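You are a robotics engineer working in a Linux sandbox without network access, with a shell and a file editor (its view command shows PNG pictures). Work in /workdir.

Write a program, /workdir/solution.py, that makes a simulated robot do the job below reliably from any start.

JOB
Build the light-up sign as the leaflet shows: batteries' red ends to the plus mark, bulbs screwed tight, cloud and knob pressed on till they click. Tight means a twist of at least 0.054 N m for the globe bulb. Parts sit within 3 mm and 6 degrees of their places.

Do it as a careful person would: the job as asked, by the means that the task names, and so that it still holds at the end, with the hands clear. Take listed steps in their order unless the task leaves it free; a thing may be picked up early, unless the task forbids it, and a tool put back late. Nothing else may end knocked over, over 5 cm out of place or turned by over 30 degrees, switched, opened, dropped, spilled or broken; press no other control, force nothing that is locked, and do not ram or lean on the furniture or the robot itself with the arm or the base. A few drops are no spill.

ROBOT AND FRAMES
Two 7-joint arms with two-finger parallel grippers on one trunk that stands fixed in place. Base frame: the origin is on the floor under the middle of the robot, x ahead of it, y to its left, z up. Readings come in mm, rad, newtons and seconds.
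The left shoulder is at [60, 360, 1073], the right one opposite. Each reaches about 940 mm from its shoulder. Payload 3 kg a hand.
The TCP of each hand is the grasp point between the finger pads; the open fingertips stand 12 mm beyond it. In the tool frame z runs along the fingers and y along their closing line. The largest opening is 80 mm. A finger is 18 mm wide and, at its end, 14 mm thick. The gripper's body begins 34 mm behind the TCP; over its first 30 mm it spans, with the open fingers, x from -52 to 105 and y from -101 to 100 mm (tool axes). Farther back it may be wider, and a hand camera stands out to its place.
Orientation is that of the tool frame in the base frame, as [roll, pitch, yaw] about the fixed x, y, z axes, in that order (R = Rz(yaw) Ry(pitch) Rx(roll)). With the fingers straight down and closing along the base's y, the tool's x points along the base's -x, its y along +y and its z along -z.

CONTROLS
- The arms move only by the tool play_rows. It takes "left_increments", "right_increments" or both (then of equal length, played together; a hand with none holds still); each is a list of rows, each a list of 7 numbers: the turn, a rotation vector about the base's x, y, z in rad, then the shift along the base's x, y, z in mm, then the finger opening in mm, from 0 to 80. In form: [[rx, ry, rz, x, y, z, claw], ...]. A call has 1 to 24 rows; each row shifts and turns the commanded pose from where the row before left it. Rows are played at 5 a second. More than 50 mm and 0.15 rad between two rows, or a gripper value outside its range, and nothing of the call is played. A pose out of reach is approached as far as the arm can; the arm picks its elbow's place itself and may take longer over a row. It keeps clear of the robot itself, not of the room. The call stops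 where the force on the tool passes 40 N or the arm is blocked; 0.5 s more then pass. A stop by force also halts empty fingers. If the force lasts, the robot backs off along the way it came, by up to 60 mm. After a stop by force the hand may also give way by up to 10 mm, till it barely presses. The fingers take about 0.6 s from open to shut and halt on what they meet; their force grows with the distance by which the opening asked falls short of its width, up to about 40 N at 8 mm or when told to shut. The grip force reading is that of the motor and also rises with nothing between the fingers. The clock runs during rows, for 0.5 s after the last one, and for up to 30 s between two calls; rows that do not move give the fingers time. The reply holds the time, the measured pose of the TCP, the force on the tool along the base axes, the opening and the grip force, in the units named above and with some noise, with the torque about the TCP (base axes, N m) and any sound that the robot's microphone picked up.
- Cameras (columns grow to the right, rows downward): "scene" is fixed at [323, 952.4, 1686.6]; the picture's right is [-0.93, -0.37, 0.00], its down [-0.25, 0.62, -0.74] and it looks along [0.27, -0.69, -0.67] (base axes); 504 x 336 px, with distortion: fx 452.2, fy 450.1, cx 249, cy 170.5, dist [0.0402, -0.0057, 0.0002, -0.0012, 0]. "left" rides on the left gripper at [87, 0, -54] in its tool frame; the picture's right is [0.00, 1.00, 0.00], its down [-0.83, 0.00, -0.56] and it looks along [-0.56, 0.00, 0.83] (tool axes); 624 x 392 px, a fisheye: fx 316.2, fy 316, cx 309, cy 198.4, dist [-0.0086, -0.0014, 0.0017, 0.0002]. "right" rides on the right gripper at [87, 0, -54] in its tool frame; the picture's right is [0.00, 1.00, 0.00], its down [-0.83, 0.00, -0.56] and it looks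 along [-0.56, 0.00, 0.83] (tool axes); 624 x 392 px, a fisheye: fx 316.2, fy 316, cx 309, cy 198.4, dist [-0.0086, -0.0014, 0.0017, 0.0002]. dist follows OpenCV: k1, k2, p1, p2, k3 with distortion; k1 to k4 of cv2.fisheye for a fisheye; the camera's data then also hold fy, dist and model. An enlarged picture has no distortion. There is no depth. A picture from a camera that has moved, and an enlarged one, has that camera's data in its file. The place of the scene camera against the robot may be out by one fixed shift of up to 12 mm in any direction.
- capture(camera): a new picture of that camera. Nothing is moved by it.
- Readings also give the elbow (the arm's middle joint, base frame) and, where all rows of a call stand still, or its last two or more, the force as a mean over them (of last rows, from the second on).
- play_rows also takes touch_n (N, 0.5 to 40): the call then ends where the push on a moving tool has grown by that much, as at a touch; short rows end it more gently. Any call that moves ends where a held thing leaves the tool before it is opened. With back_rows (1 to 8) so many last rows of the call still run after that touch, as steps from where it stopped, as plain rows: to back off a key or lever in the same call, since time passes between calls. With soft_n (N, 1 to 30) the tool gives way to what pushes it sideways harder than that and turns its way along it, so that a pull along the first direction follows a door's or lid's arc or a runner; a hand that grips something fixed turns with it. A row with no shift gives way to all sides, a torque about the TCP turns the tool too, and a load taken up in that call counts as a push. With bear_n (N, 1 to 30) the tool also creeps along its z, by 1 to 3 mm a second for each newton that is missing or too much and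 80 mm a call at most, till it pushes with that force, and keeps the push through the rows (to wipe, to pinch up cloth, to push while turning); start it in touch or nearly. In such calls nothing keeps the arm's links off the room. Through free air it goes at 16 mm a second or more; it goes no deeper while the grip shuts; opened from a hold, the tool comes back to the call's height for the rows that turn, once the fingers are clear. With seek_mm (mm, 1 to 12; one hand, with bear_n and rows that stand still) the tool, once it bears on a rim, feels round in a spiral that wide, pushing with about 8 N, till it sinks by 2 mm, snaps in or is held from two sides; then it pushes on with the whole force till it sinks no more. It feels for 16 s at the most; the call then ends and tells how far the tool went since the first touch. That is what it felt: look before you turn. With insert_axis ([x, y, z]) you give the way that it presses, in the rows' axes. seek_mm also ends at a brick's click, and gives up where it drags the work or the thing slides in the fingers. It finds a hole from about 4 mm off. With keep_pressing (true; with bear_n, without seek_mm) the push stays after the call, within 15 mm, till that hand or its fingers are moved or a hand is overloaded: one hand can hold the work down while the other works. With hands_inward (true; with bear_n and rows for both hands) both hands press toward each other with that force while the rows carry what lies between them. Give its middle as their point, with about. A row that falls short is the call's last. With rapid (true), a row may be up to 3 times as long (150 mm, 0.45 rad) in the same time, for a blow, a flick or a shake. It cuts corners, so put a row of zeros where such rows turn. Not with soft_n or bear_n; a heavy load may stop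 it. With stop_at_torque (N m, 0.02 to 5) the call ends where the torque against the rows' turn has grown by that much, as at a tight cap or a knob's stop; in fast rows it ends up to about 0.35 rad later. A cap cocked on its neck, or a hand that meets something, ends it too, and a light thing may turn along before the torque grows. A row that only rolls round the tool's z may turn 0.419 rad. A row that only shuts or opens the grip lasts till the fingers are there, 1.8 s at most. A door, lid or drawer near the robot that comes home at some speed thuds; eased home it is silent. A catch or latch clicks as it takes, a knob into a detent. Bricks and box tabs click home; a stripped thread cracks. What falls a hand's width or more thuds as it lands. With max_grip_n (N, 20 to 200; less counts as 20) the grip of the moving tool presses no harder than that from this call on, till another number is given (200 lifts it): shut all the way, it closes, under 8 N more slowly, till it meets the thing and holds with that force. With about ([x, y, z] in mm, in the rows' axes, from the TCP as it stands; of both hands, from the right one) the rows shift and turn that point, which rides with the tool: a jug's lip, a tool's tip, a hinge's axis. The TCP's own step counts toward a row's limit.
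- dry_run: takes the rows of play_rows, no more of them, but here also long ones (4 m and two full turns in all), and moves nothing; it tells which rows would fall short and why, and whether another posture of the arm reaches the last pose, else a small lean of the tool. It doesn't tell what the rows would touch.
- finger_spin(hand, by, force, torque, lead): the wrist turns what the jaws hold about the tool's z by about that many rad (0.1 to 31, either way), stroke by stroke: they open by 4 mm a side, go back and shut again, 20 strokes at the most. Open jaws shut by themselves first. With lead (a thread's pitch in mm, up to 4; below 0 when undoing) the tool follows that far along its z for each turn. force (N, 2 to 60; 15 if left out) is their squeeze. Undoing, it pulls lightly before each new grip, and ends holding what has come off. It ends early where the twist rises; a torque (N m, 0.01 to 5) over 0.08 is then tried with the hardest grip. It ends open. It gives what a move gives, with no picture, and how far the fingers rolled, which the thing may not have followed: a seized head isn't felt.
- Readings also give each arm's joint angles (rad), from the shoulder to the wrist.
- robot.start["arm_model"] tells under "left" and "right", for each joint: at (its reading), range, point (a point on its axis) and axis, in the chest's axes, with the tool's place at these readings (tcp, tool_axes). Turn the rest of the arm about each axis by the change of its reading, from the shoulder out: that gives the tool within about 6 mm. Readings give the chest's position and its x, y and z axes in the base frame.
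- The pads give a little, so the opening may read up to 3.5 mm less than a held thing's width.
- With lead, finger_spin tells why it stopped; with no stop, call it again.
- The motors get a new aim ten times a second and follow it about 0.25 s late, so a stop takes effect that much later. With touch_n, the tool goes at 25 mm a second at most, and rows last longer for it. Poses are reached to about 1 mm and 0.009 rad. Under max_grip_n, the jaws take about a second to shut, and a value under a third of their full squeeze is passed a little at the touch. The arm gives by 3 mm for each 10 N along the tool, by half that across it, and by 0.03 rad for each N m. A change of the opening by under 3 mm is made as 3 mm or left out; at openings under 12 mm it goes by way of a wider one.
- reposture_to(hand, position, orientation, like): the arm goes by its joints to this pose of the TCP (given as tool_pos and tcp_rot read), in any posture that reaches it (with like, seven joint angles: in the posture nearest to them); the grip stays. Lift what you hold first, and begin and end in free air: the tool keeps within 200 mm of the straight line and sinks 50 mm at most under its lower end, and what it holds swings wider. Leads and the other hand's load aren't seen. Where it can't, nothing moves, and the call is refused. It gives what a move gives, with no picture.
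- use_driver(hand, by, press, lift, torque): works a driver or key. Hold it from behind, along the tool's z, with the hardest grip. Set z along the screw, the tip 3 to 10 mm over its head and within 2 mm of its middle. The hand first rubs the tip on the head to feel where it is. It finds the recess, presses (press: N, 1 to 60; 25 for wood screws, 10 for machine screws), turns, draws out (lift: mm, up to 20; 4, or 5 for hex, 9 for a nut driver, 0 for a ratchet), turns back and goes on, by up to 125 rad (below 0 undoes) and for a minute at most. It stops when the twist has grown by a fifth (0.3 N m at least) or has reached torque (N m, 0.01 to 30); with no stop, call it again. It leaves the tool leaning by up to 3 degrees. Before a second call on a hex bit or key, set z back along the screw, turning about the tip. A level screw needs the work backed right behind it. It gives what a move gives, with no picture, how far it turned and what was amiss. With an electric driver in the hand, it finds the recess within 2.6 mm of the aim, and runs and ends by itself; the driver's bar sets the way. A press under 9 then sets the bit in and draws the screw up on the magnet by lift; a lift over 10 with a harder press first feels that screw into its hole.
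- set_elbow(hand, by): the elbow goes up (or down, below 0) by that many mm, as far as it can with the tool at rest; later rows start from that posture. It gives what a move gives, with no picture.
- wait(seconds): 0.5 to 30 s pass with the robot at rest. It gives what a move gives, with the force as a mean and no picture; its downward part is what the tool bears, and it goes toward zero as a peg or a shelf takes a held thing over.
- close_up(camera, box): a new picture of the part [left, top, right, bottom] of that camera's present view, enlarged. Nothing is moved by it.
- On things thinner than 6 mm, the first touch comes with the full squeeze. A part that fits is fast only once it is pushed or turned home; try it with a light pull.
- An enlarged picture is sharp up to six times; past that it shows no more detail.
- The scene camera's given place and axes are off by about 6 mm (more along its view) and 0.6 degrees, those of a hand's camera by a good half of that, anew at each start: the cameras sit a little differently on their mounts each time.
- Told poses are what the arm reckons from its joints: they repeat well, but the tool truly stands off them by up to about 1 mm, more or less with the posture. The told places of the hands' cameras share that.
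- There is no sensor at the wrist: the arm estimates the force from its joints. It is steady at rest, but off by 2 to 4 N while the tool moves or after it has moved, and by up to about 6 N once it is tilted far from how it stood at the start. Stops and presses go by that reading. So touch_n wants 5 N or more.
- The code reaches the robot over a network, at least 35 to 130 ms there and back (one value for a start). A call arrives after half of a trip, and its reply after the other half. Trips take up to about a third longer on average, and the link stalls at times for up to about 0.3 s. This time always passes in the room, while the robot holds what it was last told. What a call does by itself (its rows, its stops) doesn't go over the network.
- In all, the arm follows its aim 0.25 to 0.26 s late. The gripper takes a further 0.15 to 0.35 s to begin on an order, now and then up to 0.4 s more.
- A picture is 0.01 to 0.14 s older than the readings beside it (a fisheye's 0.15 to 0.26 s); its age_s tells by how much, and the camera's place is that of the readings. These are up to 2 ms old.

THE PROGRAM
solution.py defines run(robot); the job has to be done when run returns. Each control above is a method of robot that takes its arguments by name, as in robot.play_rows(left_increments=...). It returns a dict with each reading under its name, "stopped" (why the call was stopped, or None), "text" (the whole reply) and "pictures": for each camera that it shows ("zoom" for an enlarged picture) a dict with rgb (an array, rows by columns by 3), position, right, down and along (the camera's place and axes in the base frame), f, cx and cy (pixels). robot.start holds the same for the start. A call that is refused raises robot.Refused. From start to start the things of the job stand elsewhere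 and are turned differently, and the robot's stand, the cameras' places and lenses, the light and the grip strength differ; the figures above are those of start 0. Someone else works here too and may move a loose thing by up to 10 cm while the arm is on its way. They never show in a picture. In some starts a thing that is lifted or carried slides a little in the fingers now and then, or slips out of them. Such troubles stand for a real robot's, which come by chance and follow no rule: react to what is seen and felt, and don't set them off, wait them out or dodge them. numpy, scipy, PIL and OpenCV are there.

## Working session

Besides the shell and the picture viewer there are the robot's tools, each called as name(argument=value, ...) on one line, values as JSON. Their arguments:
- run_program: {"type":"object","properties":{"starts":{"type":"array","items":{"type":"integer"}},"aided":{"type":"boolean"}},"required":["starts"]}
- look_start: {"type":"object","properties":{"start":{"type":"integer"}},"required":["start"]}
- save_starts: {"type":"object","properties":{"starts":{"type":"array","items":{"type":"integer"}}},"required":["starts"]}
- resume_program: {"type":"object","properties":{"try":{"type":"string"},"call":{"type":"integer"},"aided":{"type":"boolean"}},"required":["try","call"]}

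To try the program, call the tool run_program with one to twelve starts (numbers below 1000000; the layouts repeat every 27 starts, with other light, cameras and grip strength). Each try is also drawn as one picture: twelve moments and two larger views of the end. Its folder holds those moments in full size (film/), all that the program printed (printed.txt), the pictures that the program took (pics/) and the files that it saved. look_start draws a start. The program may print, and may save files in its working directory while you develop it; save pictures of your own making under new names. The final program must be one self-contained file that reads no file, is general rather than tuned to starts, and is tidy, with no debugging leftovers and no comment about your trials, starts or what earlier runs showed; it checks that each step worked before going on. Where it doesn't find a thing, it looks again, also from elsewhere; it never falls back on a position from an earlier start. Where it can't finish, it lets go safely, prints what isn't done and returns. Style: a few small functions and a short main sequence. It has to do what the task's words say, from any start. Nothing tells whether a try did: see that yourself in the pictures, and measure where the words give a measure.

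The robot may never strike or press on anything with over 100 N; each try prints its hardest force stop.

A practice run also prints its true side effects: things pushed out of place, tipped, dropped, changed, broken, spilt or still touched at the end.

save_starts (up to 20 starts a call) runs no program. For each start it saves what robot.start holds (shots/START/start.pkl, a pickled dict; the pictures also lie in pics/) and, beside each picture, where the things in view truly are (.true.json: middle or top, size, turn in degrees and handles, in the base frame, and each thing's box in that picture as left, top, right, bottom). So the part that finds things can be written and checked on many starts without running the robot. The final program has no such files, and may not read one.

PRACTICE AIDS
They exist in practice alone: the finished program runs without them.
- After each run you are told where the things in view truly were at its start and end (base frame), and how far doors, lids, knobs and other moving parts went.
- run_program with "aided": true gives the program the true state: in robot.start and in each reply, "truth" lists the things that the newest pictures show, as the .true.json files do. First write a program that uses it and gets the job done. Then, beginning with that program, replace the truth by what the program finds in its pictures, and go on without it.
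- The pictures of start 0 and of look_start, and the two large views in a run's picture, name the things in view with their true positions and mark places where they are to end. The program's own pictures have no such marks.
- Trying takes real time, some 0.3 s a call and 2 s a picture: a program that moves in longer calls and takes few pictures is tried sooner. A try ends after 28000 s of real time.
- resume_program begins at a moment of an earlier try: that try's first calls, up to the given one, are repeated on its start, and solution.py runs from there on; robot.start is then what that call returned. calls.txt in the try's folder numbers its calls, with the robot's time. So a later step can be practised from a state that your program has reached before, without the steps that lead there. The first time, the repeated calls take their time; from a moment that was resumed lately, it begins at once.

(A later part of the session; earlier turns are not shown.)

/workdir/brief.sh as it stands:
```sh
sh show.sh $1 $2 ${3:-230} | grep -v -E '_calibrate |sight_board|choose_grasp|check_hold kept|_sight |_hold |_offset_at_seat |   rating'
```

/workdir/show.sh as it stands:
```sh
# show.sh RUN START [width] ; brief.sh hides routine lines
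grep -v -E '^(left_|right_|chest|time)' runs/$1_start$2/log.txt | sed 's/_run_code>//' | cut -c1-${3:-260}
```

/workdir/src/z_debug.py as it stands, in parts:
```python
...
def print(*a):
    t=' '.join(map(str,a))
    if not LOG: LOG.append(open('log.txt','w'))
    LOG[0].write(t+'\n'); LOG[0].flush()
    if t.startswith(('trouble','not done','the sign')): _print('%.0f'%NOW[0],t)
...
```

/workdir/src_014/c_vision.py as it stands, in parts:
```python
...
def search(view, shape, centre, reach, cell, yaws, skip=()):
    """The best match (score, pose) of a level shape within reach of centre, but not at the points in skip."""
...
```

run_program(starts=[31,33,34,35,37,38,40,54,56,59,28,29])

```text
start 31: the program ran to its end; ended at 1143 s after 461 calls; force stops 0; side effects: none; picture: runs/016_start31/film.png
truly, at the start (base frame, mm): sign board middle [779.0, 81.0, 757.0], turned -85.0 degrees; large star middle [759.0, 385.0, 751.0], turned -93.0 degrees; crescent moon middle [603.0, 355.0, 745.0], turned -135.0 degrees; globe bulb middle [674.0, -118.0, 767.0], turned -88.0 degrees; globe bulb middle [729.0, -117.0, 767.0], turned -88.0 degrees; globe bulb middle [784.0, -115.0, 767.0], turned -88.0 degrees; globe bulb middle [839.0, -114.0, 767.0], turned -88.0 degrees; globe bulb middle [894.0, -112.0, 767.0], turned -88.0 degrees; small battery middle [592.0, 53.0, 751.0], turned -78.0 degrees; small battery middle [633.0, 62.0, 751.0], turned -78.0 degrees; cloud cover middle [593.0, 188.0, 747.0], turned -86.0 degrees; dimmer knob middle [641.0, -18.0, 748.0], turned -110.0 degrees; bulb holder middle [784.0, -115.0, 749.0], turned -88.0 degrees; battery rest middle [613.0, 58.0, 744.0], turned -78.0 degrees
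truly, at the end (base frame, mm): sign board middle [774.0, 84.0, 757.0], turned -82.0 degrees; large star middle [767.0, 145.0, 765.0], turned -82.0 degrees; crescent moon middle [834.0, 32.0, 759.0], turned -82.0 degrees; globe bulb middle [810.0, 150.0, 778.0], turned 131.0 degrees; globe bulb middle [769.0, 192.0, 778.0], turned 146.0 degrees; globe bulb middle [782.0, 98.0, 778.0], turned 115.0 degrees; globe bulb middle [716.0, 167.0, 778.0], turned 161.0 degrees; globe bulb middle [724.0, 108.0, 778.0], turned 131.0 degrees; cloud cover middle [737.0, -9.0, 777.0], turned -82.0 degrees; dimmer knob middle [841.0, -20.0, 766.0], turned -109.0 degrees
230 trouble: the moon is not well in the fingers
1143 the sign is built

start 33: the program ran to its end; ended at 1112 s after 483 calls; force stops 0; side effects: none; picture: runs/016_start33/film.png
truly, at the start (base frame, mm): sign board middle [786.0, 71.0, 757.0], turned -89.0 degrees; large star middle [761.0, 368.0, 751.0], turned -106.0 degrees; crescent moon middle [599.0, 329.0, 745.0], turned -107.0 degrees; globe bulb middle [582.0, -146.0, 767.0], turned -90.0 degrees; globe bulb middle [637.0, -146.0, 767.0], turned -90.0 degrees; globe bulb middle [692.0, -146.0, 767.0], turned -90.0 degrees; globe bulb middle [747.0, -146.0, 767.0], turned -90.0 degrees; globe bulb middle [802.0, -147.0, 767.0], turned -90.0 degrees; small battery middle [598.0, 108.0, 751.0], turned -122.0 degrees; small battery middle [633.0, 85.0, 751.0], turned -122.0 degrees; cloud cover middle [585.0, 216.0, 747.0], turned -90.0 degrees; dimmer knob middle [576.0, -11.0, 748.0], turned -101.0 degrees; bulb holder middle [692.0, -146.0, 749.0], turned -90.0 degrees; battery rest middle [616.0, 97.0, 744.0],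 turned -122.0 degrees
truly, at the end (base frame, mm): sign board middle [788.0, 73.0, 757.0], turned -90.0 degrees; large star middle [789.0, 134.0, 765.0], turned -90.0 degrees; crescent moon middle [840.0, 14.0, 759.0], turned -90.0 degrees; globe bulb middle [832.0, 133.0, 778.0], turned 122.0 degrees; globe bulb middle [797.0, 181.0, 778.0], turned 120.0 degrees; globe bulb middle [797.0, 86.0, 778.0], turned 154.0 degrees; globe bulb middle [741.0, 163.0, 778.0], turned 151.0 degrees; globe bulb middle [741.0, 104.0, 778.0], turned 121.0 degrees; cloud cover middle [738.0, -15.0, 777.0], turned -90.0 degrees; dimmer knob middle [840.0, -40.0, 766.0], turned -70.0 degrees
1112 the sign is built

start 34: the program ran to its end; ended at 1093 s after 484 calls; force stops 0; side effects: none; picture: runs/016_start34/film.png
truly, at the start (base frame, mm): sign board middle [776.0, 59.0, 757.0], turned -84.0 degrees; large star middle [778.0, 363.0, 751.0], turned -68.0 degrees; crescent moon middle [588.0, 343.0, 745.0], turned -128.0 degrees; globe bulb middle [605.0, -144.0, 767.0], turned -93.0 degrees; globe bulb middle [660.0, -147.0, 767.0], turned -93.0 degrees; globe bulb middle [714.0, -149.0, 767.0], turned -93.0 degrees; globe bulb middle [769.0, -152.0, 767.0], turned -93.0 degrees; globe bulb middle [824.0, -154.0, 767.0], turned -93.0 degrees; small battery middle [581.0, 59.0, 751.0], turned -88.0 degrees; small battery middle [623.0, 61.0, 751.0], turned -88.0 degrees; cloud cover middle [616.0, 186.0, 747.0], turned -71.0 degrees; dimmer knob middle [597.0, -48.0, 748.0], turned -81.0 degrees; battery rest middle [602.0, 60.0, 744.0], turned -88.0 degrees; bulb holder middle [714.0, -149.0, 749.0], turned -93.0 degrees
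truly, at the end (base frame, mm): sign board middle [775.0, 44.0, 757.0], turned -83.0 degrees; large star middle [770.0, 104.0, 765.0], turned -83.0 degrees; crescent moon middle [834.0, -9.0, 759.0], turned -83.0 degrees; globe bulb middle [812.0, 109.0, 778.0], turned 130.0 degrees; globe bulb middle [773.0, 152.0, 778.0], turned 128.0 degrees; globe bulb middle [783.0, 57.0, 778.0], turned 161.0 degrees; globe bulb middle [719.0, 127.0, 778.0], turned 158.0 degrees; globe bulb middle [726.0, 69.0, 778.0], turned 129.0 degrees; cloud cover middle [736.0, -49.0, 777.0], turned -84.0 degrees; dimmer knob middle [840.0, -62.0, 766.0], turned -74.0 degrees
1093 the sign is built

start 35: the program ran to its end; ended at 1102 s after 460 calls; force stops 0; side effects: none; picture: runs/016_start35/film.png
truly, at the start (base frame, mm): sign board middle [806.0, 71.0, 757.0], turned -96.0 degrees; large star middle [752.0, 332.0, 751.0], turned -86.0 degrees; crescent moon middle [629.0, 294.0, 745.0], turned -121.0 degrees; globe bulb middle [597.0, -154.0, 767.0], turned -82.0 degrees; globe bulb middle [651.0, -147.0, 767.0], turned -82.0 degrees; globe bulb middle [706.0, -140.0, 767.0], turned -82.0 degrees; globe bulb middle [760.0, -132.0, 767.0], turned -82.0 degrees; globe bulb middle [815.0, -125.0, 767.0], turned -82.0 degrees; small battery middle [597.0, 38.0, 751.0], turned -80.0 degrees; small battery middle [638.0, 45.0, 751.0], turned -80.0 degrees; cloud cover middle [593.0, 187.0, 747.0], turned -74.0 degrees; dimmer knob middle [632.0, -39.0, 748.0], turned -76.0 degrees; battery rest middle [618.0, 42.0, 744.0], turned -80.0 degrees; bulb holder middle [706.0, -140.0, 749.0], turned -82.0 degrees
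truly, at the end (base frame, mm): sign board middle [806.0, 76.0, 757.0], turned -95.0 degrees; large star middle [813.0, 136.0, 765.0], turned -95.0 degrees; crescent moon middle [853.0, 12.0, 759.0], turned -95.0 degrees; globe bulb middle [855.0, 131.0, 778.0], turned 145.0 degrees; globe bulb middle [825.0, 182.0, 778.0], turned 145.0 degrees; globe bulb middle [817.0, 87.0, 778.0], turned 147.0 degrees; globe bulb middle [768.0, 169.0, 778.0], turned 145.0 degrees; globe bulb middle [763.0, 110.0, 778.0], turned 145.0 degrees; cloud cover middle [749.0, -8.0, 777.0], turned -95.0 degrees; dimmer knob middle [848.0, -42.0, 766.0], turned -52.0 degrees
1102 the sign is built

start 37: the program ran to its end; ended at 1100 s after 478 calls; force stops 2, the hardest at 40 N; side effects: none; picture: runs/016_start37/film.png
truly, at the start (base frame, mm): sign board middle [779.0, 76.0, 757.0], turned -84.0 degrees; large star middle [792.0, 348.0, 751.0], turned -76.0 degrees; crescent moon middle [644.0, 318.0, 745.0], turned -71.0 degrees; globe bulb middle [687.0, -155.0, 767.0], turned -82.0 degrees; globe bulb middle [741.0, -148.0, 767.0], turned -82.0 degrees; globe bulb middle [796.0, -140.0, 767.0], turned -82.0 degrees; globe bulb middle [851.0, -133.0, 767.0], turned -82.0 degrees; globe bulb middle [905.0, -126.0, 767.0], turned -82.0 degrees; small battery middle [595.0, 108.0, 751.0], turned -111.0 degrees; small battery middle [634.0, 93.0, 751.0], turned -111.0 degrees; cloud cover middle [588.0, 212.0, 747.0], turned -80.0 degrees; dimmer knob middle [607.0, 36.0, 748.0], turned -68.0 degrees; battery rest middle [615.0, 101.0, 744.0], turned -111.0 degrees; bulb holder middle [796.0, -140.0, 749.0], turned -82.0 degrees
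truly, at the end (base frame, mm): sign board middle [777.0, 62.0, 757.0], turned -83.0 degrees; large star middle [771.0, 121.0, 765.0], turned -83.0 degrees; crescent moon middle [836.0, 9.0, 759.0], turned -83.0 degrees; globe bulb middle [814.0, 127.0, 778.0], turned 112.0 degrees; globe bulb middle [774.0, 170.0, 778.0], turned 129.0 degrees; globe bulb middle [785.0, 75.0, 778.0], turned 153.0 degrees; globe bulb middle [720.0, 145.0, 778.0], turned 130.0 degrees; globe bulb middle [727.0, 87.0, 778.0], turned 129.0 degrees; cloud cover middle [738.0, -31.0, 777.0], turned -83.0 degrees; dimmer knob middle [842.0, -44.0, 766.0], turned -60.0 degrees
1100 the sign is built

start 38: the program ran to its end; ended at 1215 s after 521 calls; force stops 0; side effects: none; picture: runs/016_start38/film.png
truly, at the start (base frame, mm): sign board middle [795.0, 61.0, 757.0], turned -85.0 degrees; large star middle [791.0, 346.0, 751.0], turned -79.0 degrees; crescent moon middle [604.0, 367.0, 745.0], turned -74.0 degrees; globe bulb middle [677.0, -143.0, 767.0], turned -90.0 degrees; globe bulb middle [732.0, -143.0, 767.0], turned -90.0 degrees; globe bulb middle [787.0, -143.0, 767.0], turned -90.0 degrees; globe bulb middle [842.0, -144.0, 767.0], turned -90.0 degrees; globe bulb middle [897.0, -144.0, 767.0], turned -90.0 degrees; small battery middle [600.0, 44.0, 751.0], turned -72.0 degrees; small battery middle [640.0, 57.0, 751.0], turned -72.0 degrees; cloud cover middle [623.0, 178.0, 747.0], turned -89.0 degrees; dimmer knob middle [656.0, -72.0, 748.0], turned -96.0 degrees; battery rest middle [620.0, 50.0, 744.0], turned -72.0 degrees; bulb holder middle [787.0, -143.0, 749.0], turned -90.0 degrees
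truly, at the end (base frame, mm): sign board middle [792.0, 63.0, 757.0], turned -84.0 degrees; large star middle [788.0, 123.0, 765.0], turned -84.0 degrees; crescent moon middle [849.0, 9.0, 759.0], turned -84.0 degrees; globe bulb middle [830.0, 127.0, 778.0], turned -111.0 degrees; globe bulb middle [791.0, 171.0, 778.0], turned -171.0 degrees; globe bulb middle [800.0, 76.0, 778.0], turned 159.0 degrees; globe bulb middle [737.0, 147.0, 778.0], turned -155.0 degrees; globe bulb middle [743.0, 89.0, 778.0], turned 159.0 degrees; cloud cover middle [752.0, -29.0, 777.0], turned -85.0 degrees; dimmer knob middle [855.0, -44.0, 766.0], turned -90.0 degrees
277 trouble: the part slipped out of the fingers
1215 the sign is built

start 40: the program ran to its end; ended at 1183 s after 517 calls; force stops 1, the hardest at 40 N; side effects: none; picture: runs/016_start40/film.png
truly, at the start (base frame, mm): sign board middle [793.0, 72.0, 757.0], turned -90.0 degrees; large star middle [806.0, 379.0, 751.0], turned -82.0 degrees; crescent moon middle [612.0, 332.0, 745.0], turned -126.0 degrees; globe bulb middle [588.0, -113.0, 767.0], turned -94.0 degrees; globe bulb middle [643.0, -117.0, 767.0], turned -94.0 degrees; globe bulb middle [698.0, -121.0, 767.0], turned -94.0 degrees; globe bulb middle [752.0, -126.0, 767.0], turned -94.0 degrees; globe bulb middle [807.0, -130.0, 767.0], turned -94.0 degrees; small battery middle [596.0, 70.0, 751.0], turned -87.0 degrees; small battery middle [638.0, 72.0, 751.0], turned -87.0 degrees; cloud cover middle [600.0, 159.0, 747.0], turned -60.0 degrees; dimmer knob middle [641.0, -9.0, 748.0], turned -84.0 degrees; battery rest middle [617.0, 71.0, 744.0], turned -87.0 degrees; bulb holder middle [698.0,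 -121.0, 749.0], turned -94.0 degrees
truly, at the end (base frame, mm): sign board middle [790.0, 63.0, 757.0], turned -92.0 degrees; large star middle [793.0, 124.0, 765.0], turned -92.0 degrees; crescent moon middle [839.0, 2.0, 759.0], turned -92.0 degrees; globe bulb middle [836.0, 121.0, 778.0], turned 119.0 degrees; globe bulb middle [803.0, 170.0, 778.0], turned 119.0 degrees; globe bulb middle [799.0, 75.0, 778.0], turned 122.0 degrees; globe bulb middle [747.0, 154.0, 778.0], turned 153.0 degrees; globe bulb middle [744.0, 96.0, 778.0], turned 118.0 degrees; cloud cover middle [737.0, -23.0, 777.0], turned -93.0 degrees; dimmer knob middle [837.0, -52.0, 766.0], turned -88.0 degrees
249 trouble: the moon is not well in the fingers
1183 the sign is built

start 54: the program ran to its end; ended at 1116 s after 474 calls; force stops 0; side effects: none; picture: runs/016_start54/film.png
truly, at the start (base frame, mm): sign board middle [825.0, 69.0, 757.0], turned -84.0 degrees; large star middle [755.0, 353.0, 751.0], turned -87.0 degrees; crescent moon middle [603.0, 304.0, 745.0], turned -107.0 degrees; globe bulb middle [608.0, -132.0, 767.0], turned -96.0 degrees; globe bulb middle [663.0, -138.0, 767.0], turned -96.0 degrees; globe bulb middle [717.0, -143.0, 767.0], turned -96.0 degrees; globe bulb middle [772.0, -149.0, 767.0], turned -96.0 degrees; globe bulb middle [827.0, -154.0, 767.0], turned -96.0 degrees; small battery middle [601.0, 42.0, 751.0], turned -69.0 degrees; small battery middle [640.0, 57.0, 751.0], turned -69.0 degrees; cloud cover middle [616.0, 159.0, 747.0], turned -61.0 degrees; dimmer knob middle [630.0, -33.0, 748.0], turned -99.0 degrees; battery rest middle [621.0, 49.0, 744.0], turned -69.0 degrees; bulb holder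 middle [717.0, -143.0, 749.0], turned -96.0 degrees
truly, at the end (base frame, mm): sign board middle [824.0, 61.0, 757.0], turned -85.0 degrees; large star middle [819.0, 121.0, 765.0], turned -85.0 degrees; crescent moon middle [881.0, 6.0, 759.0], turned -85.0 degrees; globe bulb middle [862.0, 125.0, 778.0], turned 128.0 degrees; globe bulb middle [823.0, 169.0, 778.0], turned 129.0 degrees; globe bulb middle [832.0, 74.0, 778.0], turned 158.0 degrees; globe bulb middle [769.0, 145.0, 778.0], turned 159.0 degrees; globe bulb middle [775.0, 87.0, 778.0], turned 158.0 degrees; cloud cover middle [783.0, -31.0, 777.0], turned -85.0 degrees; dimmer knob middle [886.0, -47.0, 766.0], turned -94.0 degrees
1116 the sign is built

start 56: the program ran to its end; ended at 1111 s after 479 calls; force stops 0; side effects: none; picture: runs/016_start56/film.png
truly, at the start (base frame, mm): sign board middle [766.0, 85.0, 757.0], turned -89.0 degrees; large star middle [795.0, 355.0, 751.0], turned -92.0 degrees; crescent moon middle [637.0, 379.0, 745.0], turned -107.0 degrees; globe bulb middle [581.0, -136.0, 767.0], turned -90.0 degrees; globe bulb middle [636.0, -136.0, 767.0], turned -90.0 degrees; globe bulb middle [691.0, -136.0, 767.0], turned -90.0 degrees; globe bulb middle [746.0, -137.0, 767.0], turned -90.0 degrees; globe bulb middle [801.0, -137.0, 767.0], turned -90.0 degrees; small battery middle [578.0, 75.0, 751.0], turned -87.0 degrees; small battery middle [620.0, 77.0, 751.0], turned -87.0 degrees; cloud cover middle [599.0, 206.0, 747.0], turned -76.0 degrees; dimmer knob middle [584.0, 20.0, 748.0], turned -54.0 degrees; battery rest middle [599.0, 76.0, 744.0], turned -87.0 degrees; bulb holder middle [691.0, -136.0, 749.0], turned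 -90.0 degrees
truly, at the end (base frame, mm): sign board middle [765.0, 84.0, 757.0], turned -89.0 degrees; large star middle [765.0, 145.0, 765.0], turned -89.0 degrees; crescent moon middle [818.0, 25.0, 759.0], turned -89.0 degrees; globe bulb middle [808.0, 145.0, 778.0], turned 124.0 degrees; globe bulb middle [772.0, 192.0, 778.0], turned 124.0 degrees; globe bulb middle [774.0, 97.0, 778.0], turned 125.0 degrees; globe bulb middle [717.0, 172.0, 778.0], turned 124.0 degrees; globe bulb middle [718.0, 114.0, 778.0], turned 93.0 degrees; cloud cover middle [717.0, -5.0, 777.0], turned -89.0 degrees; dimmer knob middle [819.0, -28.0, 766.0], turned -54.0 degrees
1111 the sign is built

start 59: the program ran to its end; ended at 1087 s after 459 calls; force stops 0; side effects: none; picture: runs/016_start59/film.png
truly, at the start (base frame, mm): sign board middle [785.0, 77.0, 757.0], turned -85.0 degrees; large star middle [826.0, 342.0, 751.0], turned -90.0 degrees; crescent moon middle [643.0, 365.0, 745.0], turned -105.0 degrees; globe bulb middle [692.0, -122.0, 767.0], turned -95.0 degrees; globe bulb middle [747.0, -127.0, 767.0], turned -95.0 degrees; globe bulb middle [802.0, -132.0, 767.0], turned -95.0 degrees; globe bulb middle [856.0, -137.0, 767.0], turned -95.0 degrees; globe bulb middle [911.0, -142.0, 767.0], turned -95.0 degrees; small battery middle [580.0, 105.0, 751.0], turned -72.0 degrees; small battery middle [620.0, 118.0, 751.0], turned -72.0 degrees; cloud cover middle [612.0, 222.0, 747.0], turned -68.0 degrees; dimmer knob middle [589.0, 40.0, 748.0], turned -117.0 degrees; battery rest middle [600.0, 112.0, 744.0], turned -72.0 degrees; bulb holder middle [802.0, -132.0, 749.0], turned -95.0 degrees
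truly, at the end (base frame, mm): sign board middle [781.0, 80.0, 757.0], turned -84.0 degrees; large star middle [776.0, 141.0, 765.0], turned -84.0 degrees; crescent moon middle [839.0, 26.0, 759.0], turned -84.0 degrees; globe bulb middle [819.0, 144.0, 778.0], turned 129.0 degrees; globe bulb middle [779.0, 188.0, 778.0], turned 129.0 degrees; globe bulb middle [789.0, 94.0, 778.0], turned 99.0 degrees; globe bulb middle [726.0, 165.0, 778.0], turned 99.0 degrees; globe bulb middle [732.0, 106.0, 778.0], turned 99.0 degrees; cloud cover middle [741.0, -12.0, 777.0], turned -84.0 degrees; dimmer knob middle [844.0, -27.0, 766.0], turned -111.0 degrees
1087 the sign is built

start 28: the program ran to its end; ended at 1083 s after 469 calls; force stops 1, the hardest at 40 N; side effects: none; picture: runs/016_start28/film.png
truly, at the start (base frame, mm): sign board middle [771.0, 62.0, 757.0], turned -92.0 degrees; large star middle [772.0, 323.0, 751.0], turned -82.0 degrees; crescent moon middle [621.0, 367.0, 745.0], turned -127.0 degrees; globe bulb middle [623.0, -140.0, 767.0], turned -88.0 degrees; globe bulb middle [678.0, -138.0, 767.0], turned -88.0 degrees; globe bulb middle [733.0, -136.0, 767.0], turned -88.0 degrees; globe bulb middle [788.0, -134.0, 767.0], turned -88.0 degrees; globe bulb middle [843.0, -132.0, 767.0], turned -88.0 degrees; small battery middle [583.0, 34.0, 751.0], turned -85.0 degrees; small battery middle [625.0, 37.0, 751.0], turned -85.0 degrees; cloud cover middle [609.0, 165.0, 747.0], turned -107.0 degrees; dimmer knob middle [579.0, -27.0, 748.0], turned -112.0 degrees; bulb holder middle [733.0, -136.0, 749.0], turned -88.0 degrees; battery rest middle [604.0, 36.0, 744.0], turned -85.0 degrees
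truly, at the end (base frame, mm): sign board middle [767.0, 50.0, 757.0], turned -91.0 degrees; large star middle [770.0, 110.0, 765.0], turned -91.0 degrees; crescent moon middle [818.0, -11.0, 759.0], turned -91.0 degrees; globe bulb middle [812.0, 109.0, 778.0], turned 123.0 degrees; globe bulb middle [778.0, 157.0, 778.0], turned 150.0 degrees; globe bulb middle [777.0, 62.0, 778.0], turned 152.0 degrees; globe bulb middle [722.0, 140.0, 778.0], turned 149.0 degrees; globe bulb middle [721.0, 81.0, 778.0], turned 122.0 degrees; cloud cover middle [716.0, -37.0, 777.0], turned -91.0 degrees; dimmer knob middle [817.0, -64.0, 766.0], turned -81.0 degrees
1083 the sign is built

start 29: the program ran to its end; ended at 1072 s after 466 calls; force stops 0; side effects: none; picture: runs/016_start29/film.png
truly, at the start (base frame, mm): sign board middle [766.0, 86.0, 757.0], turned -89.0 degrees; large star middle [795.0, 356.0, 751.0], turned -92.0 degrees; crescent moon middle [637.0, 379.0, 745.0], turned -107.0 degrees; globe bulb middle [581.0, -135.0, 767.0], turned -90.0 degrees; globe bulb middle [636.0, -136.0, 767.0], turned -90.0 degrees; globe bulb middle [691.0, -136.0, 767.0], turned -90.0 degrees; globe bulb middle [746.0, -137.0, 767.0], turned -90.0 degrees; globe bulb middle [801.0, -137.0, 767.0], turned -90.0 degrees; small battery middle [578.0, 75.0, 751.0], turned -87.0 degrees; small battery middle [619.0, 78.0, 751.0], turned -87.0 degrees; cloud cover middle [599.0, 206.0, 747.0], turned -76.0 degrees; dimmer knob middle [584.0, 20.0, 748.0], turned -54.0 degrees; battery rest middle [599.0, 76.0, 744.0], turned -87.0 degrees; bulb holder middle [691.0, -136.0, 749.0], turned -90.0 degrees
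truly, at the end (base frame, mm): sign board middle [762.0, 84.0, 757.0], turned -88.0 degrees; large star middle [761.0, 145.0, 765.0], turned -88.0 degrees; crescent moon middle [816.0, 26.0, 759.0], turned -88.0 degrees; globe bulb middle [804.0, 146.0, 778.0], turned 124.0 degrees; globe bulb middle [769.0, 192.0, 778.0], turned 123.0 degrees; globe bulb middle [771.0, 97.0, 778.0], turned 123.0 degrees; globe bulb middle [713.0, 172.0, 778.0], turned 124.0 degrees; globe bulb middle [715.0, 114.0, 778.0], turned 125.0 degrees; cloud cover middle [715.0, -5.0, 777.0], turned -88.0 degrees; dimmer knob middle [817.0, -27.0, 766.0], turned -22.0 degrees
140 trouble: the part slipped out of the fingers
1072 the sign is built
```

```bash
cd /workdir; for s in 37 40 28; do echo == $s; sh show.sh 016 $s 250 | grep -B4 -A4 -E 'force.*40|passed|over 40' ; done | head -70; echo; grep -h 'stopped' runs/016_*/log.txt | sed -E 's/.*stopped/stopped/; s/row [0-9]+/row/' | cut -c1-160 | sort | uniq -c
```

```text
== 37
1065.1 survey board(751 229 -89) holder(794 -143 97) rest(615 100 69) [0.6s]
   ratings board 0.78 holder 0.58 rest 0.62
1065.1 best_stand board (751.5 229.0 739.9 | 0.0 0.0 -88.9) -> (776.7 59.1 739.9 | 0.0 0.0 -83.7) cost 0.7 [0.0s]
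   091_slide slide_back>slide>sight_board 0.86 (752.3 229.2 739.9 | 0.0 0.0 -88.9) d (-1.7 -0.6 0.0 | 0.0 0.0 0.5)
   1077.0 slide>feel>move (668.5 193.3 766.0 | 0.2 0.1 -87.7) F[-2.2 -2.9  1.2] op 7.8: stopped in row 5 (left hand): the force on the tool passed its limit at 40 N (the readings are from after the stop); the commanded pose is now the measured one
   1082.6 slide>feel>move (687.7 81.2 765.9 | 0.2 -0.0 -84.3) F[-4.2 -1.9  2.1] op 7.8: stopped in row 24 (left hand): the force on the tool passed its limit at 40 N (the readings are from after the stop); the commanded pose is now the measured one
1094.2 survey board(776 61 -83) holder(794 -143 97) rest(615 100 69) [0.4s]
   ratings board 0.74 holder 0.57 rest 0.62
the sign is built
== 40
1148.9 survey board(734 207 -84) holder(698 -126 86) rest(617 71 92) [0.5s]
   ratings board 0.80 holder 0.67 rest 0.56
1148.9 best_stand board (733.9 207.2 740.1 | 0.0 0.0 -84.0) -> (790.8 62.0 740.1 | 0.0 0.0 -91.8) cost 0.0 [0.0s]
   096_slide slide_back>slide>sight_board 0.86 (734.5 207.6 740.1 | 0.0 0.0 -83.9) d (-0.5 -0.8 0.0 | 0.0 0.0 0.4)
   1165.9 slide>feel>move (700.1 56.5 766.4 | 0.2 -0.1 -90.5) F[ 0.5 -1.6  0.2] op 7.7: stopped in row 4 (left hand): the force on the tool passed its limit at 40 N (the readings are from after the stop); the commanded pose is now the measured one
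1178.4 survey board(789 63 -92) holder(697 -126 86) rest(617 71 92) [0.4s]
   ratings board 0.77 holder 0.67 rest 0.57
the sign is built
== 28
1016.3 press z 12.0 F [-1.1, 2.3, 16.3] [0.0s]
1021.5 survey board(741 185 -92) holder(633 -88 112) rest(604 35 95) [0.5s]
   ratings board 0.81 holder 0.58 rest 0.61
1021.5 best_stand bulb holder (633.3 -88.3 740.5 | 0.0 0.0 111.6) -> (732.2 -139.1 740.5 | 0.0 0.0 91.7) cost 0.2 [0.0s]
   1034.6 slide_back>slide>grip (634.0 -88.2 760.8 | -0.0 -0.3 21.5) F[ 0.3 -1.   0.1] op 35.5: stopped in row 1 (right hand): the force on the tool passed its limit at 40 N (the readings are from after the stop); the commanded pose is now the measur
1050.2 survey board(740 186 -92) holder(729 -140 92) rest(603 35 95) [0.5s]
   ratings board 0.82 holder 0.71 rest 0.61
1052.3 survey board(740 186 -92) holder(729 -140 92) rest(603 35 95) [0.4s]
   ratings board 0.82 holder 0.71 rest 0.61

     22 stopped in row (left hand): TOUCH
      6 stopped in row (left hand): it sank and bears again, or is held from two sides; the commanded pose is now the measured one
      3 stopped in row (left hand): the force on the tool passed its limit at 40 N (the readings are from after the stop); the commanded pose is now the measured one
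      2 stopped in row (left hand): the held thing left the tool; the commanded pose is now the measured one
      1 stopped in row (right hand): the force on the tool passed its limit at 40 N (the readings are from after the stop); the commanded pose is now the measured one
    120 stopped: the twist at the wrist rose to the torque asked for
```

```bash
cd /workdir && grep -H -E 'SLID|stopped in|trouble' runs/016_*/log.txt | sed 's/runs.016_start//; s/.log.txt//; s/the commanded pose.*//; s/stopped in row//; s/(left hand)//' | cut -c1-190
```

```text
28:   1034.6 slide_back>slide>grip (634.0 -88.2 760.8 | -0.0 -0.3 21.5) F[ 0.3 -1.   0.1] op 35.5:  1 (right hand): the force on the tool passed its limit at 40 N (the readings are from afte
29:   137.3 insert>travel>move (597.1 211.8 822.6 | 0.1 -0.0 -76.1) F[ 0.   0.1 -0.5] op 40.2:  5 : the held thing left the tool; 
29:trouble: the part slipped out of the fingers
29:   602.1 insert>feel>move (760.2 196.0 793.5 | 0.4 -0.7 -50.5) F[ 0.1 -0.3  1.1] op 23.1:  9 : TOUCH
31:   154.3 insert>feel>move (736.4 -6.7 789.7 | 0.3 0.2 -84.9) F[-1.3  1.6  0.9] op 50.0:  7 : TOUCH
31:trouble: the moon is not well in the fingers
31:   1043.9 insert>feel>move (799.3 94.6 785.1 | -0.0 -0.7 -65.1) F[-0.3  1.   0.7] op 22.6:  10 : TOUCH
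31:   1045.7 insert>feel>move (799.1 94.7 784.9 | 0.1 -1.3 -65.0) F[-1.8  1.5  0.2] op 22.6:  6 : TOUCH
31:   1053.3 fit_part>place>insert (801.6 100.5 776.6 | 0.2 -1.3 -65.3) F[-0.1  1.9  1. ] op 22.6: the left tool went since the first touch: [2.2, 6.0, 0.3] /  3 : it sank and bears again, o
33:   1022.2 insert>feel>move (803.6 102.3 786.6 | 0.4 -0.6 -62.7) F[ 1.4 -0.6  0.5] op 23.0:  9 : TOUCH
33:   1023.9 insert>feel>move (803.6 102.4 786.4 | 0.4 -0.6 -62.7) F[ 1.5 -0.5  0.6] op 23.0:  6 : TOUCH
33:   1027.0 fit_part>place>insert (803.3 102.8 777.4 | 0.5 -0.9 -62.7) F[0.3 0.3 2.7] op 23.0: the left tool went since the first touch: [-0.5, 0.4, -8.8] /  3 : it sank and bears again, or
34:   174.1 insert>feel>move (735.8 -28.0 788.9 | 1.0 -0.1 -84.2) F[ 1.4 -0.9  2.3] op 50.2:  7 : TOUCH
34:   242.3 insert>feel>move (787.7 67.2 778.5 | 0.4 0.3 3.1) F[-0.1 -2.4  1.8] op 23.1:  10 : TOUCH
34:   243.7 insert>feel>move (787.7 67.3 778.4 | 0.3 0.5 3.1) F[ 0.2 -1.8  2.2] op 23.1:  4 : TOUCH
34:   246.3 fit_part>place>insert (786.9 67.7 771.1 | 0.7 0.2 3.5) F[ 0.3 -1.7  2.4] op 23.1: the left tool went since the first touch: [-0.9, 0.6, -7.3] /  3 : it sank and bears again, or i
34:   1004.1 insert>feel>move (787.2 69.5 785.4 | -0.0 -0.7 -71.2) F[ 0.2 -1.1  0.6] op 22.9:  9 : TOUCH
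34:   1005.8 insert>feel>move (787.1 69.6 785.3 | -0.0 -0.7 -71.2) F[ 0.  -1.1  0.7] op 22.9:  6 : TOUCH
34:   1008.6 fit_part>place>insert (786.6 69.9 776.1 | 0.2 -0.9 -71.2) F[-0.5 -1.3  2. ] op 22.9: the left tool went since the first touch: [-0.6, 0.4, -9.2] /  3 : it sank and bears again, 
35:332.8 check_hold SLID (0.0 0.2 -1.7 | -0.2 0.1 -0.0) [0.1s]
35:754.1 check_hold SLID (0.0 0.1 -2.7 | -0.0 0.5 -0.0) [0.1s]
35:   1012.4 insert>feel>move (805.2 102.3 786.0 | -0.1 -1.0 -62.3) F[ 0.8 -0.5 -1.5] op 22.8:  9 : TOUCH
35:   1014.2 insert>feel>move (805.1 102.5 785.5 | -0.1 -1.0 -62.3) F[ 0.5 -0.5 -1.3] op 22.8:  6 : TOUCH
35:   1022.2 fit_part>place>insert (807.0 105.6 777.3 | 0.3 -0.8 -62.3) F[-0.8 -0.6 -2.4] op 22.8: the left tool went since the first touch: [2.0, 3.3, 0.1] /  3 : it sank and bears again, o
37:   1077.0 slide>feel>move (668.5 193.3 766.0 | 0.2 0.1 -87.7) F[-2.2 -2.9  1.2] op 7.8:  5 : the force on the tool passed its limit at 40 N (the readings are from after the stop); 
37:   1082.6 slide>feel>move (687.7 81.2 765.9 | 0.2 -0.0 -84.3) F[-4.2 -1.9  2.1] op 7.8:  24 : the force on the tool passed its limit at 40 N (the readings are from after the stop); 
38:   252.4 insert>feel>move (809.8 65.9 772.6 | -0.6 11.2 -169.7) F[-1.1  1.7  0.3] op 23.2:  12 : TOUCH
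38:   274.9 insert>travel>move (784.2 344.6 830.3 | -0.2 -0.0 -61.0) F[-0.7  0.1  0. ] op 0.0:  5 : the held thing left the tool; 
38:trouble: the part slipped out of the fingers
38:   992.6 insert>feel>move (678.8 223.5 793.7 | -0.0 -0.3 -65.5) F[-0.3  1.8  1.3] op 23.2:  10 : TOUCH
40:trouble: the moon is not well in the fingers
40:701.0 check_hold SLID (0.0 0.1 -2.4 | 0.2 0.5 0.0) [0.1s]
40:   1089.0 insert>feel>move (800.6 102.7 785.7 | -0.5 -1.3 -68.1) F[-0.7  1.2  2.4] op 22.8:  8 : TOUCH
40:   1090.8 insert>feel>move (800.5 102.7 785.6 | -0.0 -1.3 -68.6) F[-0.6  1.1  0.6] op 22.8:  6 : TOUCH
40:   1093.6 fit_part>place>insert (800.2 102.8 776.9 | 0.2 -1.3 -68.7) F[-1.   0.   1.4] op 22.8: the left tool went since the first touch: [-0.4, 0.4, -8.7] /  3 : it sank and bears again,
40:   1165.9 slide>feel>move (700.1 56.5 766.4 | 0.2 -0.1 -90.5) F[ 0.5 -1.6  0.2] op 7.7:  4 : the force on the tool passed its limit at 40 N (the readings are from after the stop); 
54:244.5 check_hold SLID (0.0 -0.4 -1.4 | -0.9 2.8 -1.6) [0.1s]
54:489.4 check_hold SLID (0.0 -0.4 -3.3 | 0.2 0.7 -0.0) [0.1s]
54:   777.0 insert>feel>move (696.2 302.2 794.0 | 0.1 -0.8 -56.8) F[-1.1 -3.1  0.3] op 23.5:  9 : TOUCH
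54:   1031.0 insert>feel>move (804.6 106.4 784.8 | -1.1 -0.4 -72.0) F[-1.3  0.  -0.1] op 23.0:  10 : TOUCH
56:   1026.0 insert>feel>move (784.9 59.8 786.4 | -0.1 -1.9 -71.7) F[-1.  -0.5 -0.6] op 23.1:  9 : TOUCH
59:   619.9 insert>feel>move (740.4 196.7 793.6 | 0.2 -1.1 -70.9) F[-1.4 -2.   0.2] op 22.8:  10 : TOUCH
59:   996.9 insert>feel>move (786.9 75.9 784.3 | 0.2 -1.2 -71.1) F[-0.9  0.4 -0.9] op 22.6:  8 : TOUCH
```

```bash
cd /workdir && cat > bias.py <<'E'
import re,glob,sys,numpy as np
from collections import defaultdict
np.set_printoptions(precision=2,suppress=True,linewidth=200)
R=defaultdict(list); H=defaultdict(list); O=defaultdict(list); K=defaultdict(list)
num=r'([-\d.]+)'
P=r'\(%s %s %s \| %s %s %s\)'%((num,)*6)
for f in sorted(sum((glob.glob('runs/%s_*/log.txt'%r) for r in sys.argv[1:]),[])):
    part=None
    for l in open(f):
        m=re.search(r'take (\w+) hold '+P,l)
        if m: part=m[1]; H[part].append(list(map(float,m.groups()[1:])))
        m=re.search(r'check_hold kept '+P,l)
        if m: K[part].append(list(map(float,m.groups())))
        m=re.search(r'insert (\w+) at '+P,l)
        if m: R[m[1]].append(list(map(float,m.groups()[1:])))
        m=re.search(r'offset_at_seat ([\d.]+) \[',l)
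        if m: O[part].append(float(m[1]))
for k in R:
    print(k,len(R[k]),'\n  at  ',np.mean(R[k],0),np.std(R[k],0),'\n  chk ',np.mean(K[k],0),np.std(K[k],0),'\n  hold',np.mean(H[k],0)[:3],np.std(H[k],0)[:3],'off max %.2f mean %.2f'%(max(O[k]),np.mean(O[k])))
E
python3 bias.py 016; grep -h -B6 -A3 'insert knob' runs/016_start33/log.txt | cut -c1-200; grep -h 'choose_grasp knob' runs/016_*/log.txt
```

```text
battery 24 
  at   [ 0.12 -0.01  5.44  0.01  1.01  0.17] [0.3  0.43 0.48 0.35 0.37 0.28] 
  chk  [ 0.   -0.1  -0.03  0.01 -0.95 -0.17] [0.   0.19 0.22 0.21 0.32 0.22] 
  hold [ 0.35  0.09 -9.4 ] [0.57 0.19 0.56] off max 1.29 mean 0.51
cloud 12 
  at   [-0.19  0.31  1.12  0.2  -0.07  0.45] [0.95 0.75 0.74 0.35 0.32 1.  ] 
  chk  [ 0.    0.1  -0.06 -0.31  0.07 -0.21] [0.   0.31 0.21 0.27 0.17 0.23] 
  hold [  3.98   1.06 -17.01] [0.76 0.21 0.43] off max 1.52 mean 1.08
moon 12 
  at   [ 0.18 -0.07  0.27 -0.68  0.14  0.79] [0.55 0.29 0.72 0.73 0.58 1.34] 
  chk  [ 0.    0.03 -0.22  0.36  0.   -0.65] [0.   0.32 0.42 0.52 0.54 1.41] 
  hold [  1.38   2.39 -16.94] [ 0.86 13.72  0.43] off max 1.05 mean 0.60
star 12 
  at   [ 0.07 -0.28  0.28 -0.04  0.06  0.02] [0.5  0.32 0.71 0.26 0.22 0.3 ] 
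  chk  [ 0.   -0.12 -0.63  0.02  0.08 -0.09] [0.   0.3  0.31 0.11 0.18 0.18] 
  hold [  0.15  -0.12 -22.82] [0.59 0.26 0.55] off max 0.97 mean 0.51
bulb 60 
  at   [ 0.11 -0.03  4.6   0.01  0.54 -0.01] [0.35 0.45 0.79 0.42 0.47 0.19] 
  chk  [ 0.   -0.1  -0.03 -0.1   0.6   0.  ] [0.   0.21 0.23 0.27 0.41 0.  ] 
  hold [-0.18  0.12 -4.24] [0.59 0.2  0.49] off max 0.35 mean 0.10
knob 12 
  at   [ 0.57  0.84  0.78 -0.97 -0.12  0.09] [1.3  1.44 0.66 0.29 0.5  0.17] 
  chk  [ 0.   -0.08  0.1   0.16  0.9   0.  ] [0.   0.13 0.25 0.4  0.35 0.  ] 
  hold [ -0.34   0.11 -18.28] [0.45 0.16 0.62] off max 0.58 mean 0.40
   084_hold place>insert>check_hold 0.83 (801.9 99.9 846.0 | 0.3 0.6 26.5) d (0.9 0.0 -0.4 | -0.3 0.3 -0.0)
1012.2 check_hold kept (0.0 0.0 0.3 | -0.3 0.3 -0.0) [0.1s]
   085_insert place>insert>sight_board 0.99 (758.1 218.9 740.3 | 0.0 0.0 -93.2) d (-0.1 -0.1 0.0 | 0.0 0.0 -0.1)
   1022.2 insert>feel>move (803.6 102.3 786.6 | 0.4 -0.6 -62.7) F[ 1.4 -0.6  0.5] op 23.0: stopped in row 9 (left hand): TOUCH
   1023.9 insert>feel>move (803.6 102.4 786.4 | 0.4 -0.6 -62.7) F[ 1.5 -0.5  0.6] op 23.0: stopped in row 6 (left hand): TOUCH
   1027.0 fit_part>place>insert (803.3 102.8 777.4 | 0.5 -0.9 -62.7) F[0.3 0.3 2.7] op 23.0: the left tool went since the first touch: [-0.5, 0.4, -8.8] / stopped in row 3 (left hand): it sank and bea
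1028.3 insert knob at (0.0 0.5 -0.4 | -0.6 -0.4 0.3) [0.3s]
   086_offset_at_seat place>offset_at_seat>sight_board 1.00 (758.0 219.2 740.3 | 0.0 0.0 -93.4) d (-0.3 0.0 0.0 | 0.0 0.0 -0.1)
   086_offset_at_seat fit_part>place>offset_at_seat 0.99 (803.1 103.7 758.8 | 0.0 0.0 -93.4) d (-0.4 0.1 0.0 | 0.0 0.0 0.0)
1031.3 offset_at_seat 0.39 [0.2s]
975.5 choose_grasp knob (579.0 -29.1 758.5 | 0.0 0.0 -90.1) roll -8 short 0 seat (789.1 71.1 775.8 | 0.0 0.0 -61.7) short 0 [0.0s]
965.6 choose_grasp knob (584.3 19.9 757.8 | 0.0 0.0 -90.1) roll -12 short 0 seat (787.2 65.3 775.1 | 0.0 0.0 -64.7) short 0 [0.0s]
1023.0 choose_grasp knob (640.3 -19.5 757.7 | 0.0 0.0 -69.5) roll 9 short 0 seat (797.8 92.6 775.0 | 0.0 0.0 -65.1) short 0 [0.0s]
997.8 choose_grasp knob (574.2 -13.1 758.3 | 0.0 0.0 -89.8) roll -9 short 0 seat (802.3 101.6 775.6 | 0.0 0.0 -63.2) short 0 [0.0s]
981.2 choose_grasp knob (596.6 -50.2 758.5 | 0.0 0.0 -75.0) roll 7 short 0 seat (785.9 68.1 775.8 | 0.0 0.0 -71.3) short 0 [0.0s]
986.5 choose_grasp knob (629.1 -38.2 758.6 | 0.0 0.0 -89.6) roll -10 short 0 seat (803.1 101.5 775.9 | 0.0 0.0 -62.7) short 0 [0.0s]
981.2 choose_grasp knob (607.5 33.5 757.9 | 0.0 0.0 -75.0) roll 1 short 0 seat (805.9 116.7 775.2 | 0.0 0.0 -73.8) short 0 [0.0s]
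1094.7 choose_grasp knob (654.1 -73.3 758.5 | 0.0 0.0 -75.1) roll 6 short 0 seat (798.8 96.6 775.8 | 0.0 0.0 -65.4) short 0 [0.0s]
1064.0 choose_grasp knob (642.4 -10.8 758.1 | 0.0 0.0 -72.6) roll 5 short 0 seat (800.6 101.8 775.4 | 0.0 0.0 -68.2) short 0 [0.0s]
1004.7 choose_grasp knob (627.5 -32.5 758.1 | 0.0 0.0 -74.7) roll 5 short 0 seat (802.3 104.6 775.4 | 0.0 0.0 -72.2) short 0 [0.0s]
1000.1 choose_grasp knob (585.0 17.9 758.6 | 0.0 0.0 -75.0) roll 3 short 0 seat (784.1 58.3 775.9 | 0.0 0.0 -71.2) short 0 [0.0s]
974.9 choose_grasp knob (588.0 38.5 758.2 | 0.0 0.0 -75.4) roll 1 short 0 seat (785.5 73.9 775.5 | 0.0 0.0 -71.0) short 0 [0.0s]
```

```bash
cd /workdir && for s in 31 40; do sh show.sh 016 $s 200 | grep -B6 -A8 'trouble' | grep -v ratings; done; ls runs/016_start31/03[0-6]*.jpg runs/016_start40/03[0-9]*.jpg
```

```text
216.9 survey board(747 139 -84) holder(783 -117 91) rest(613 57 102) star(753 384 51) moon(599 349 -137) knob(641 -20 4) [0.7s]
216.9 choose_grasp moon (609.1 358.8 756.7 | 0.0 0.0 -47.3) roll -2 short 0 seat (804.2 92.9 770.7 | 0.0 0.0 6.3) short 1 [0.0s]
   029_sight sight>match>match 0.98 (598.9 350.8 739.7 | 0.0 0.0 -135.8) d (-0.1 0.2 0.0 | 0.0 0.0 2.0)
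   rating moon 0.84
   030_hold fit_part>place>take 0.00 (599.7 351.5 739.7 | 0.0 0.0 -135.7) d (0.1 1.0 0.0 | 0.0 0.0 0.1)
trouble: the moon is not well in the fingers
236.1 survey board(747 139 -84) holder(783 -117 91) rest(613 57 102) star(753 384 51) moon(659 419 -137) knob(639 -18 4) [1.4s]
236.1 best_stand board (746.9 139.0 739.7 | 0.0 0.0 -83.7) -> (734.9 139.0 739.7 | 0.0 0.0 -78.7) cost 0.3 [0.1s]
   032_slide bring_seats>slide>sight_board 0.94 (747.9 140.4 739.7 | 0.0 0.0 -83.7) d (-0.0 -0.5 0.0 | 0.0 0.0 0.2)
256.4 survey board(735 138 -80) holder(782 -117 91) rest(613 57 102) star(753 384 51) moon(659 419 -132) knob(638 -18 5) [0.6s]
256.4 choose_grasp moon (668.0 429.8 756.7 | 0.0 0.0 -41.8) roll -3 short 0 seat (795.4 95.5 770.7 | 0.0 0.0 10.1) short 0 [0.0s]
   034_sight sight>match>match 0.99 (659.0 421.5 739.7 | 0.0 0.0 -132.0) d (0.5 -0.0 0.0 | 0.0 0.0 0.5)
230.3 survey board(753 135 -86) holder(695 -122 85) rest(617 71 92) star(800 380 62) moon(607 326 -122) knob(639 -8 4) [3.0s]
230.3 choose_grasp moon (613.1 338.6 756.9 | -0.0 12.0 147.8) roll -165 short 0 seat (806.4 86.4 770.9 | 0.0 12.0 -175.8) short 0 [0.0s]
   031_sight sight>match>match 0.99 (609.0 327.0 740.1 | 0.0 0.0 -125.4) d (-0.3 -0.2 0.0 | 0.0 0.0 1.9)
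   rating moon 0.85
   032_hold fit_part>place>take 0.00 (609.0 327.0 740.1 | 0.0 0.0 -125.4) d (-0.0 0.0 0.0 | 0.0 0.0 0.0)
trouble: the moon is not well in the fingers
259.0 survey board(753 135 -86) holder(695 -122 86) rest(617 71 92) star(800 380 62) moon(693 337 -123) knob(642 -11 4) [3.4s]
259.0 best_stand board (753.0 135.1 740.1 | 0.0 0.0 -85.8) -> (747.0 135.1 740.1 | 0.0 0.0 -80.8) cost 11.7 [0.2s]
   034_slide bring_seats>slide>sight_board 0.93 (753.5 136.1 740.1 | 0.0 0.0 -85.8) d (0.5 0.5 0.0 | 0.0 0.0 0.1)
281.5 survey board(748 133 -82) holder(695 -121 85) rest(617 71 92) star(800 380 62) moon(693 337 -123) knob(640 -8 4) [0.6s]
281.5 choose_grasp moon (699.1 349.7 756.9 | 0.0 12.0 147.0) roll -167 short 0 seat (804.8 88.1 770.9 | -0.0 12.0 -172.3) short 0 [0.0s]
   036_sight sight>match>match 0.99 (692.7 336.0 740.1 | 0.0 0.0 -122.9) d (-0.5 -0.6 0.0 | 0.0 0.0 -0.9)
runs/016_start31/030_hold.jpg
runs/016_start31/031_survey.jpg
runs/016_start31/032_slide.jpg
runs/016_start31/033_survey.jpg
runs/016_start31/034_sight.jpg
runs/016_start31/035_hold.jpg
runs/016_start31/036_hold.jpg
runs/016_start40/030_survey.jpg
runs/016_start40/031_sight.jpg
runs/016_start40/032_hold.jpg
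runs/016_start40/033_survey.jpg
runs/016_start40/034_slide.jpg
runs/016_start40/035_survey.jpg
runs/016_start40/036_sight.jpg
runs/016_start40/037_hold.jpg
runs/016_start40/038_hold.jpg
runs/016_start40/039_insert.jpg
```

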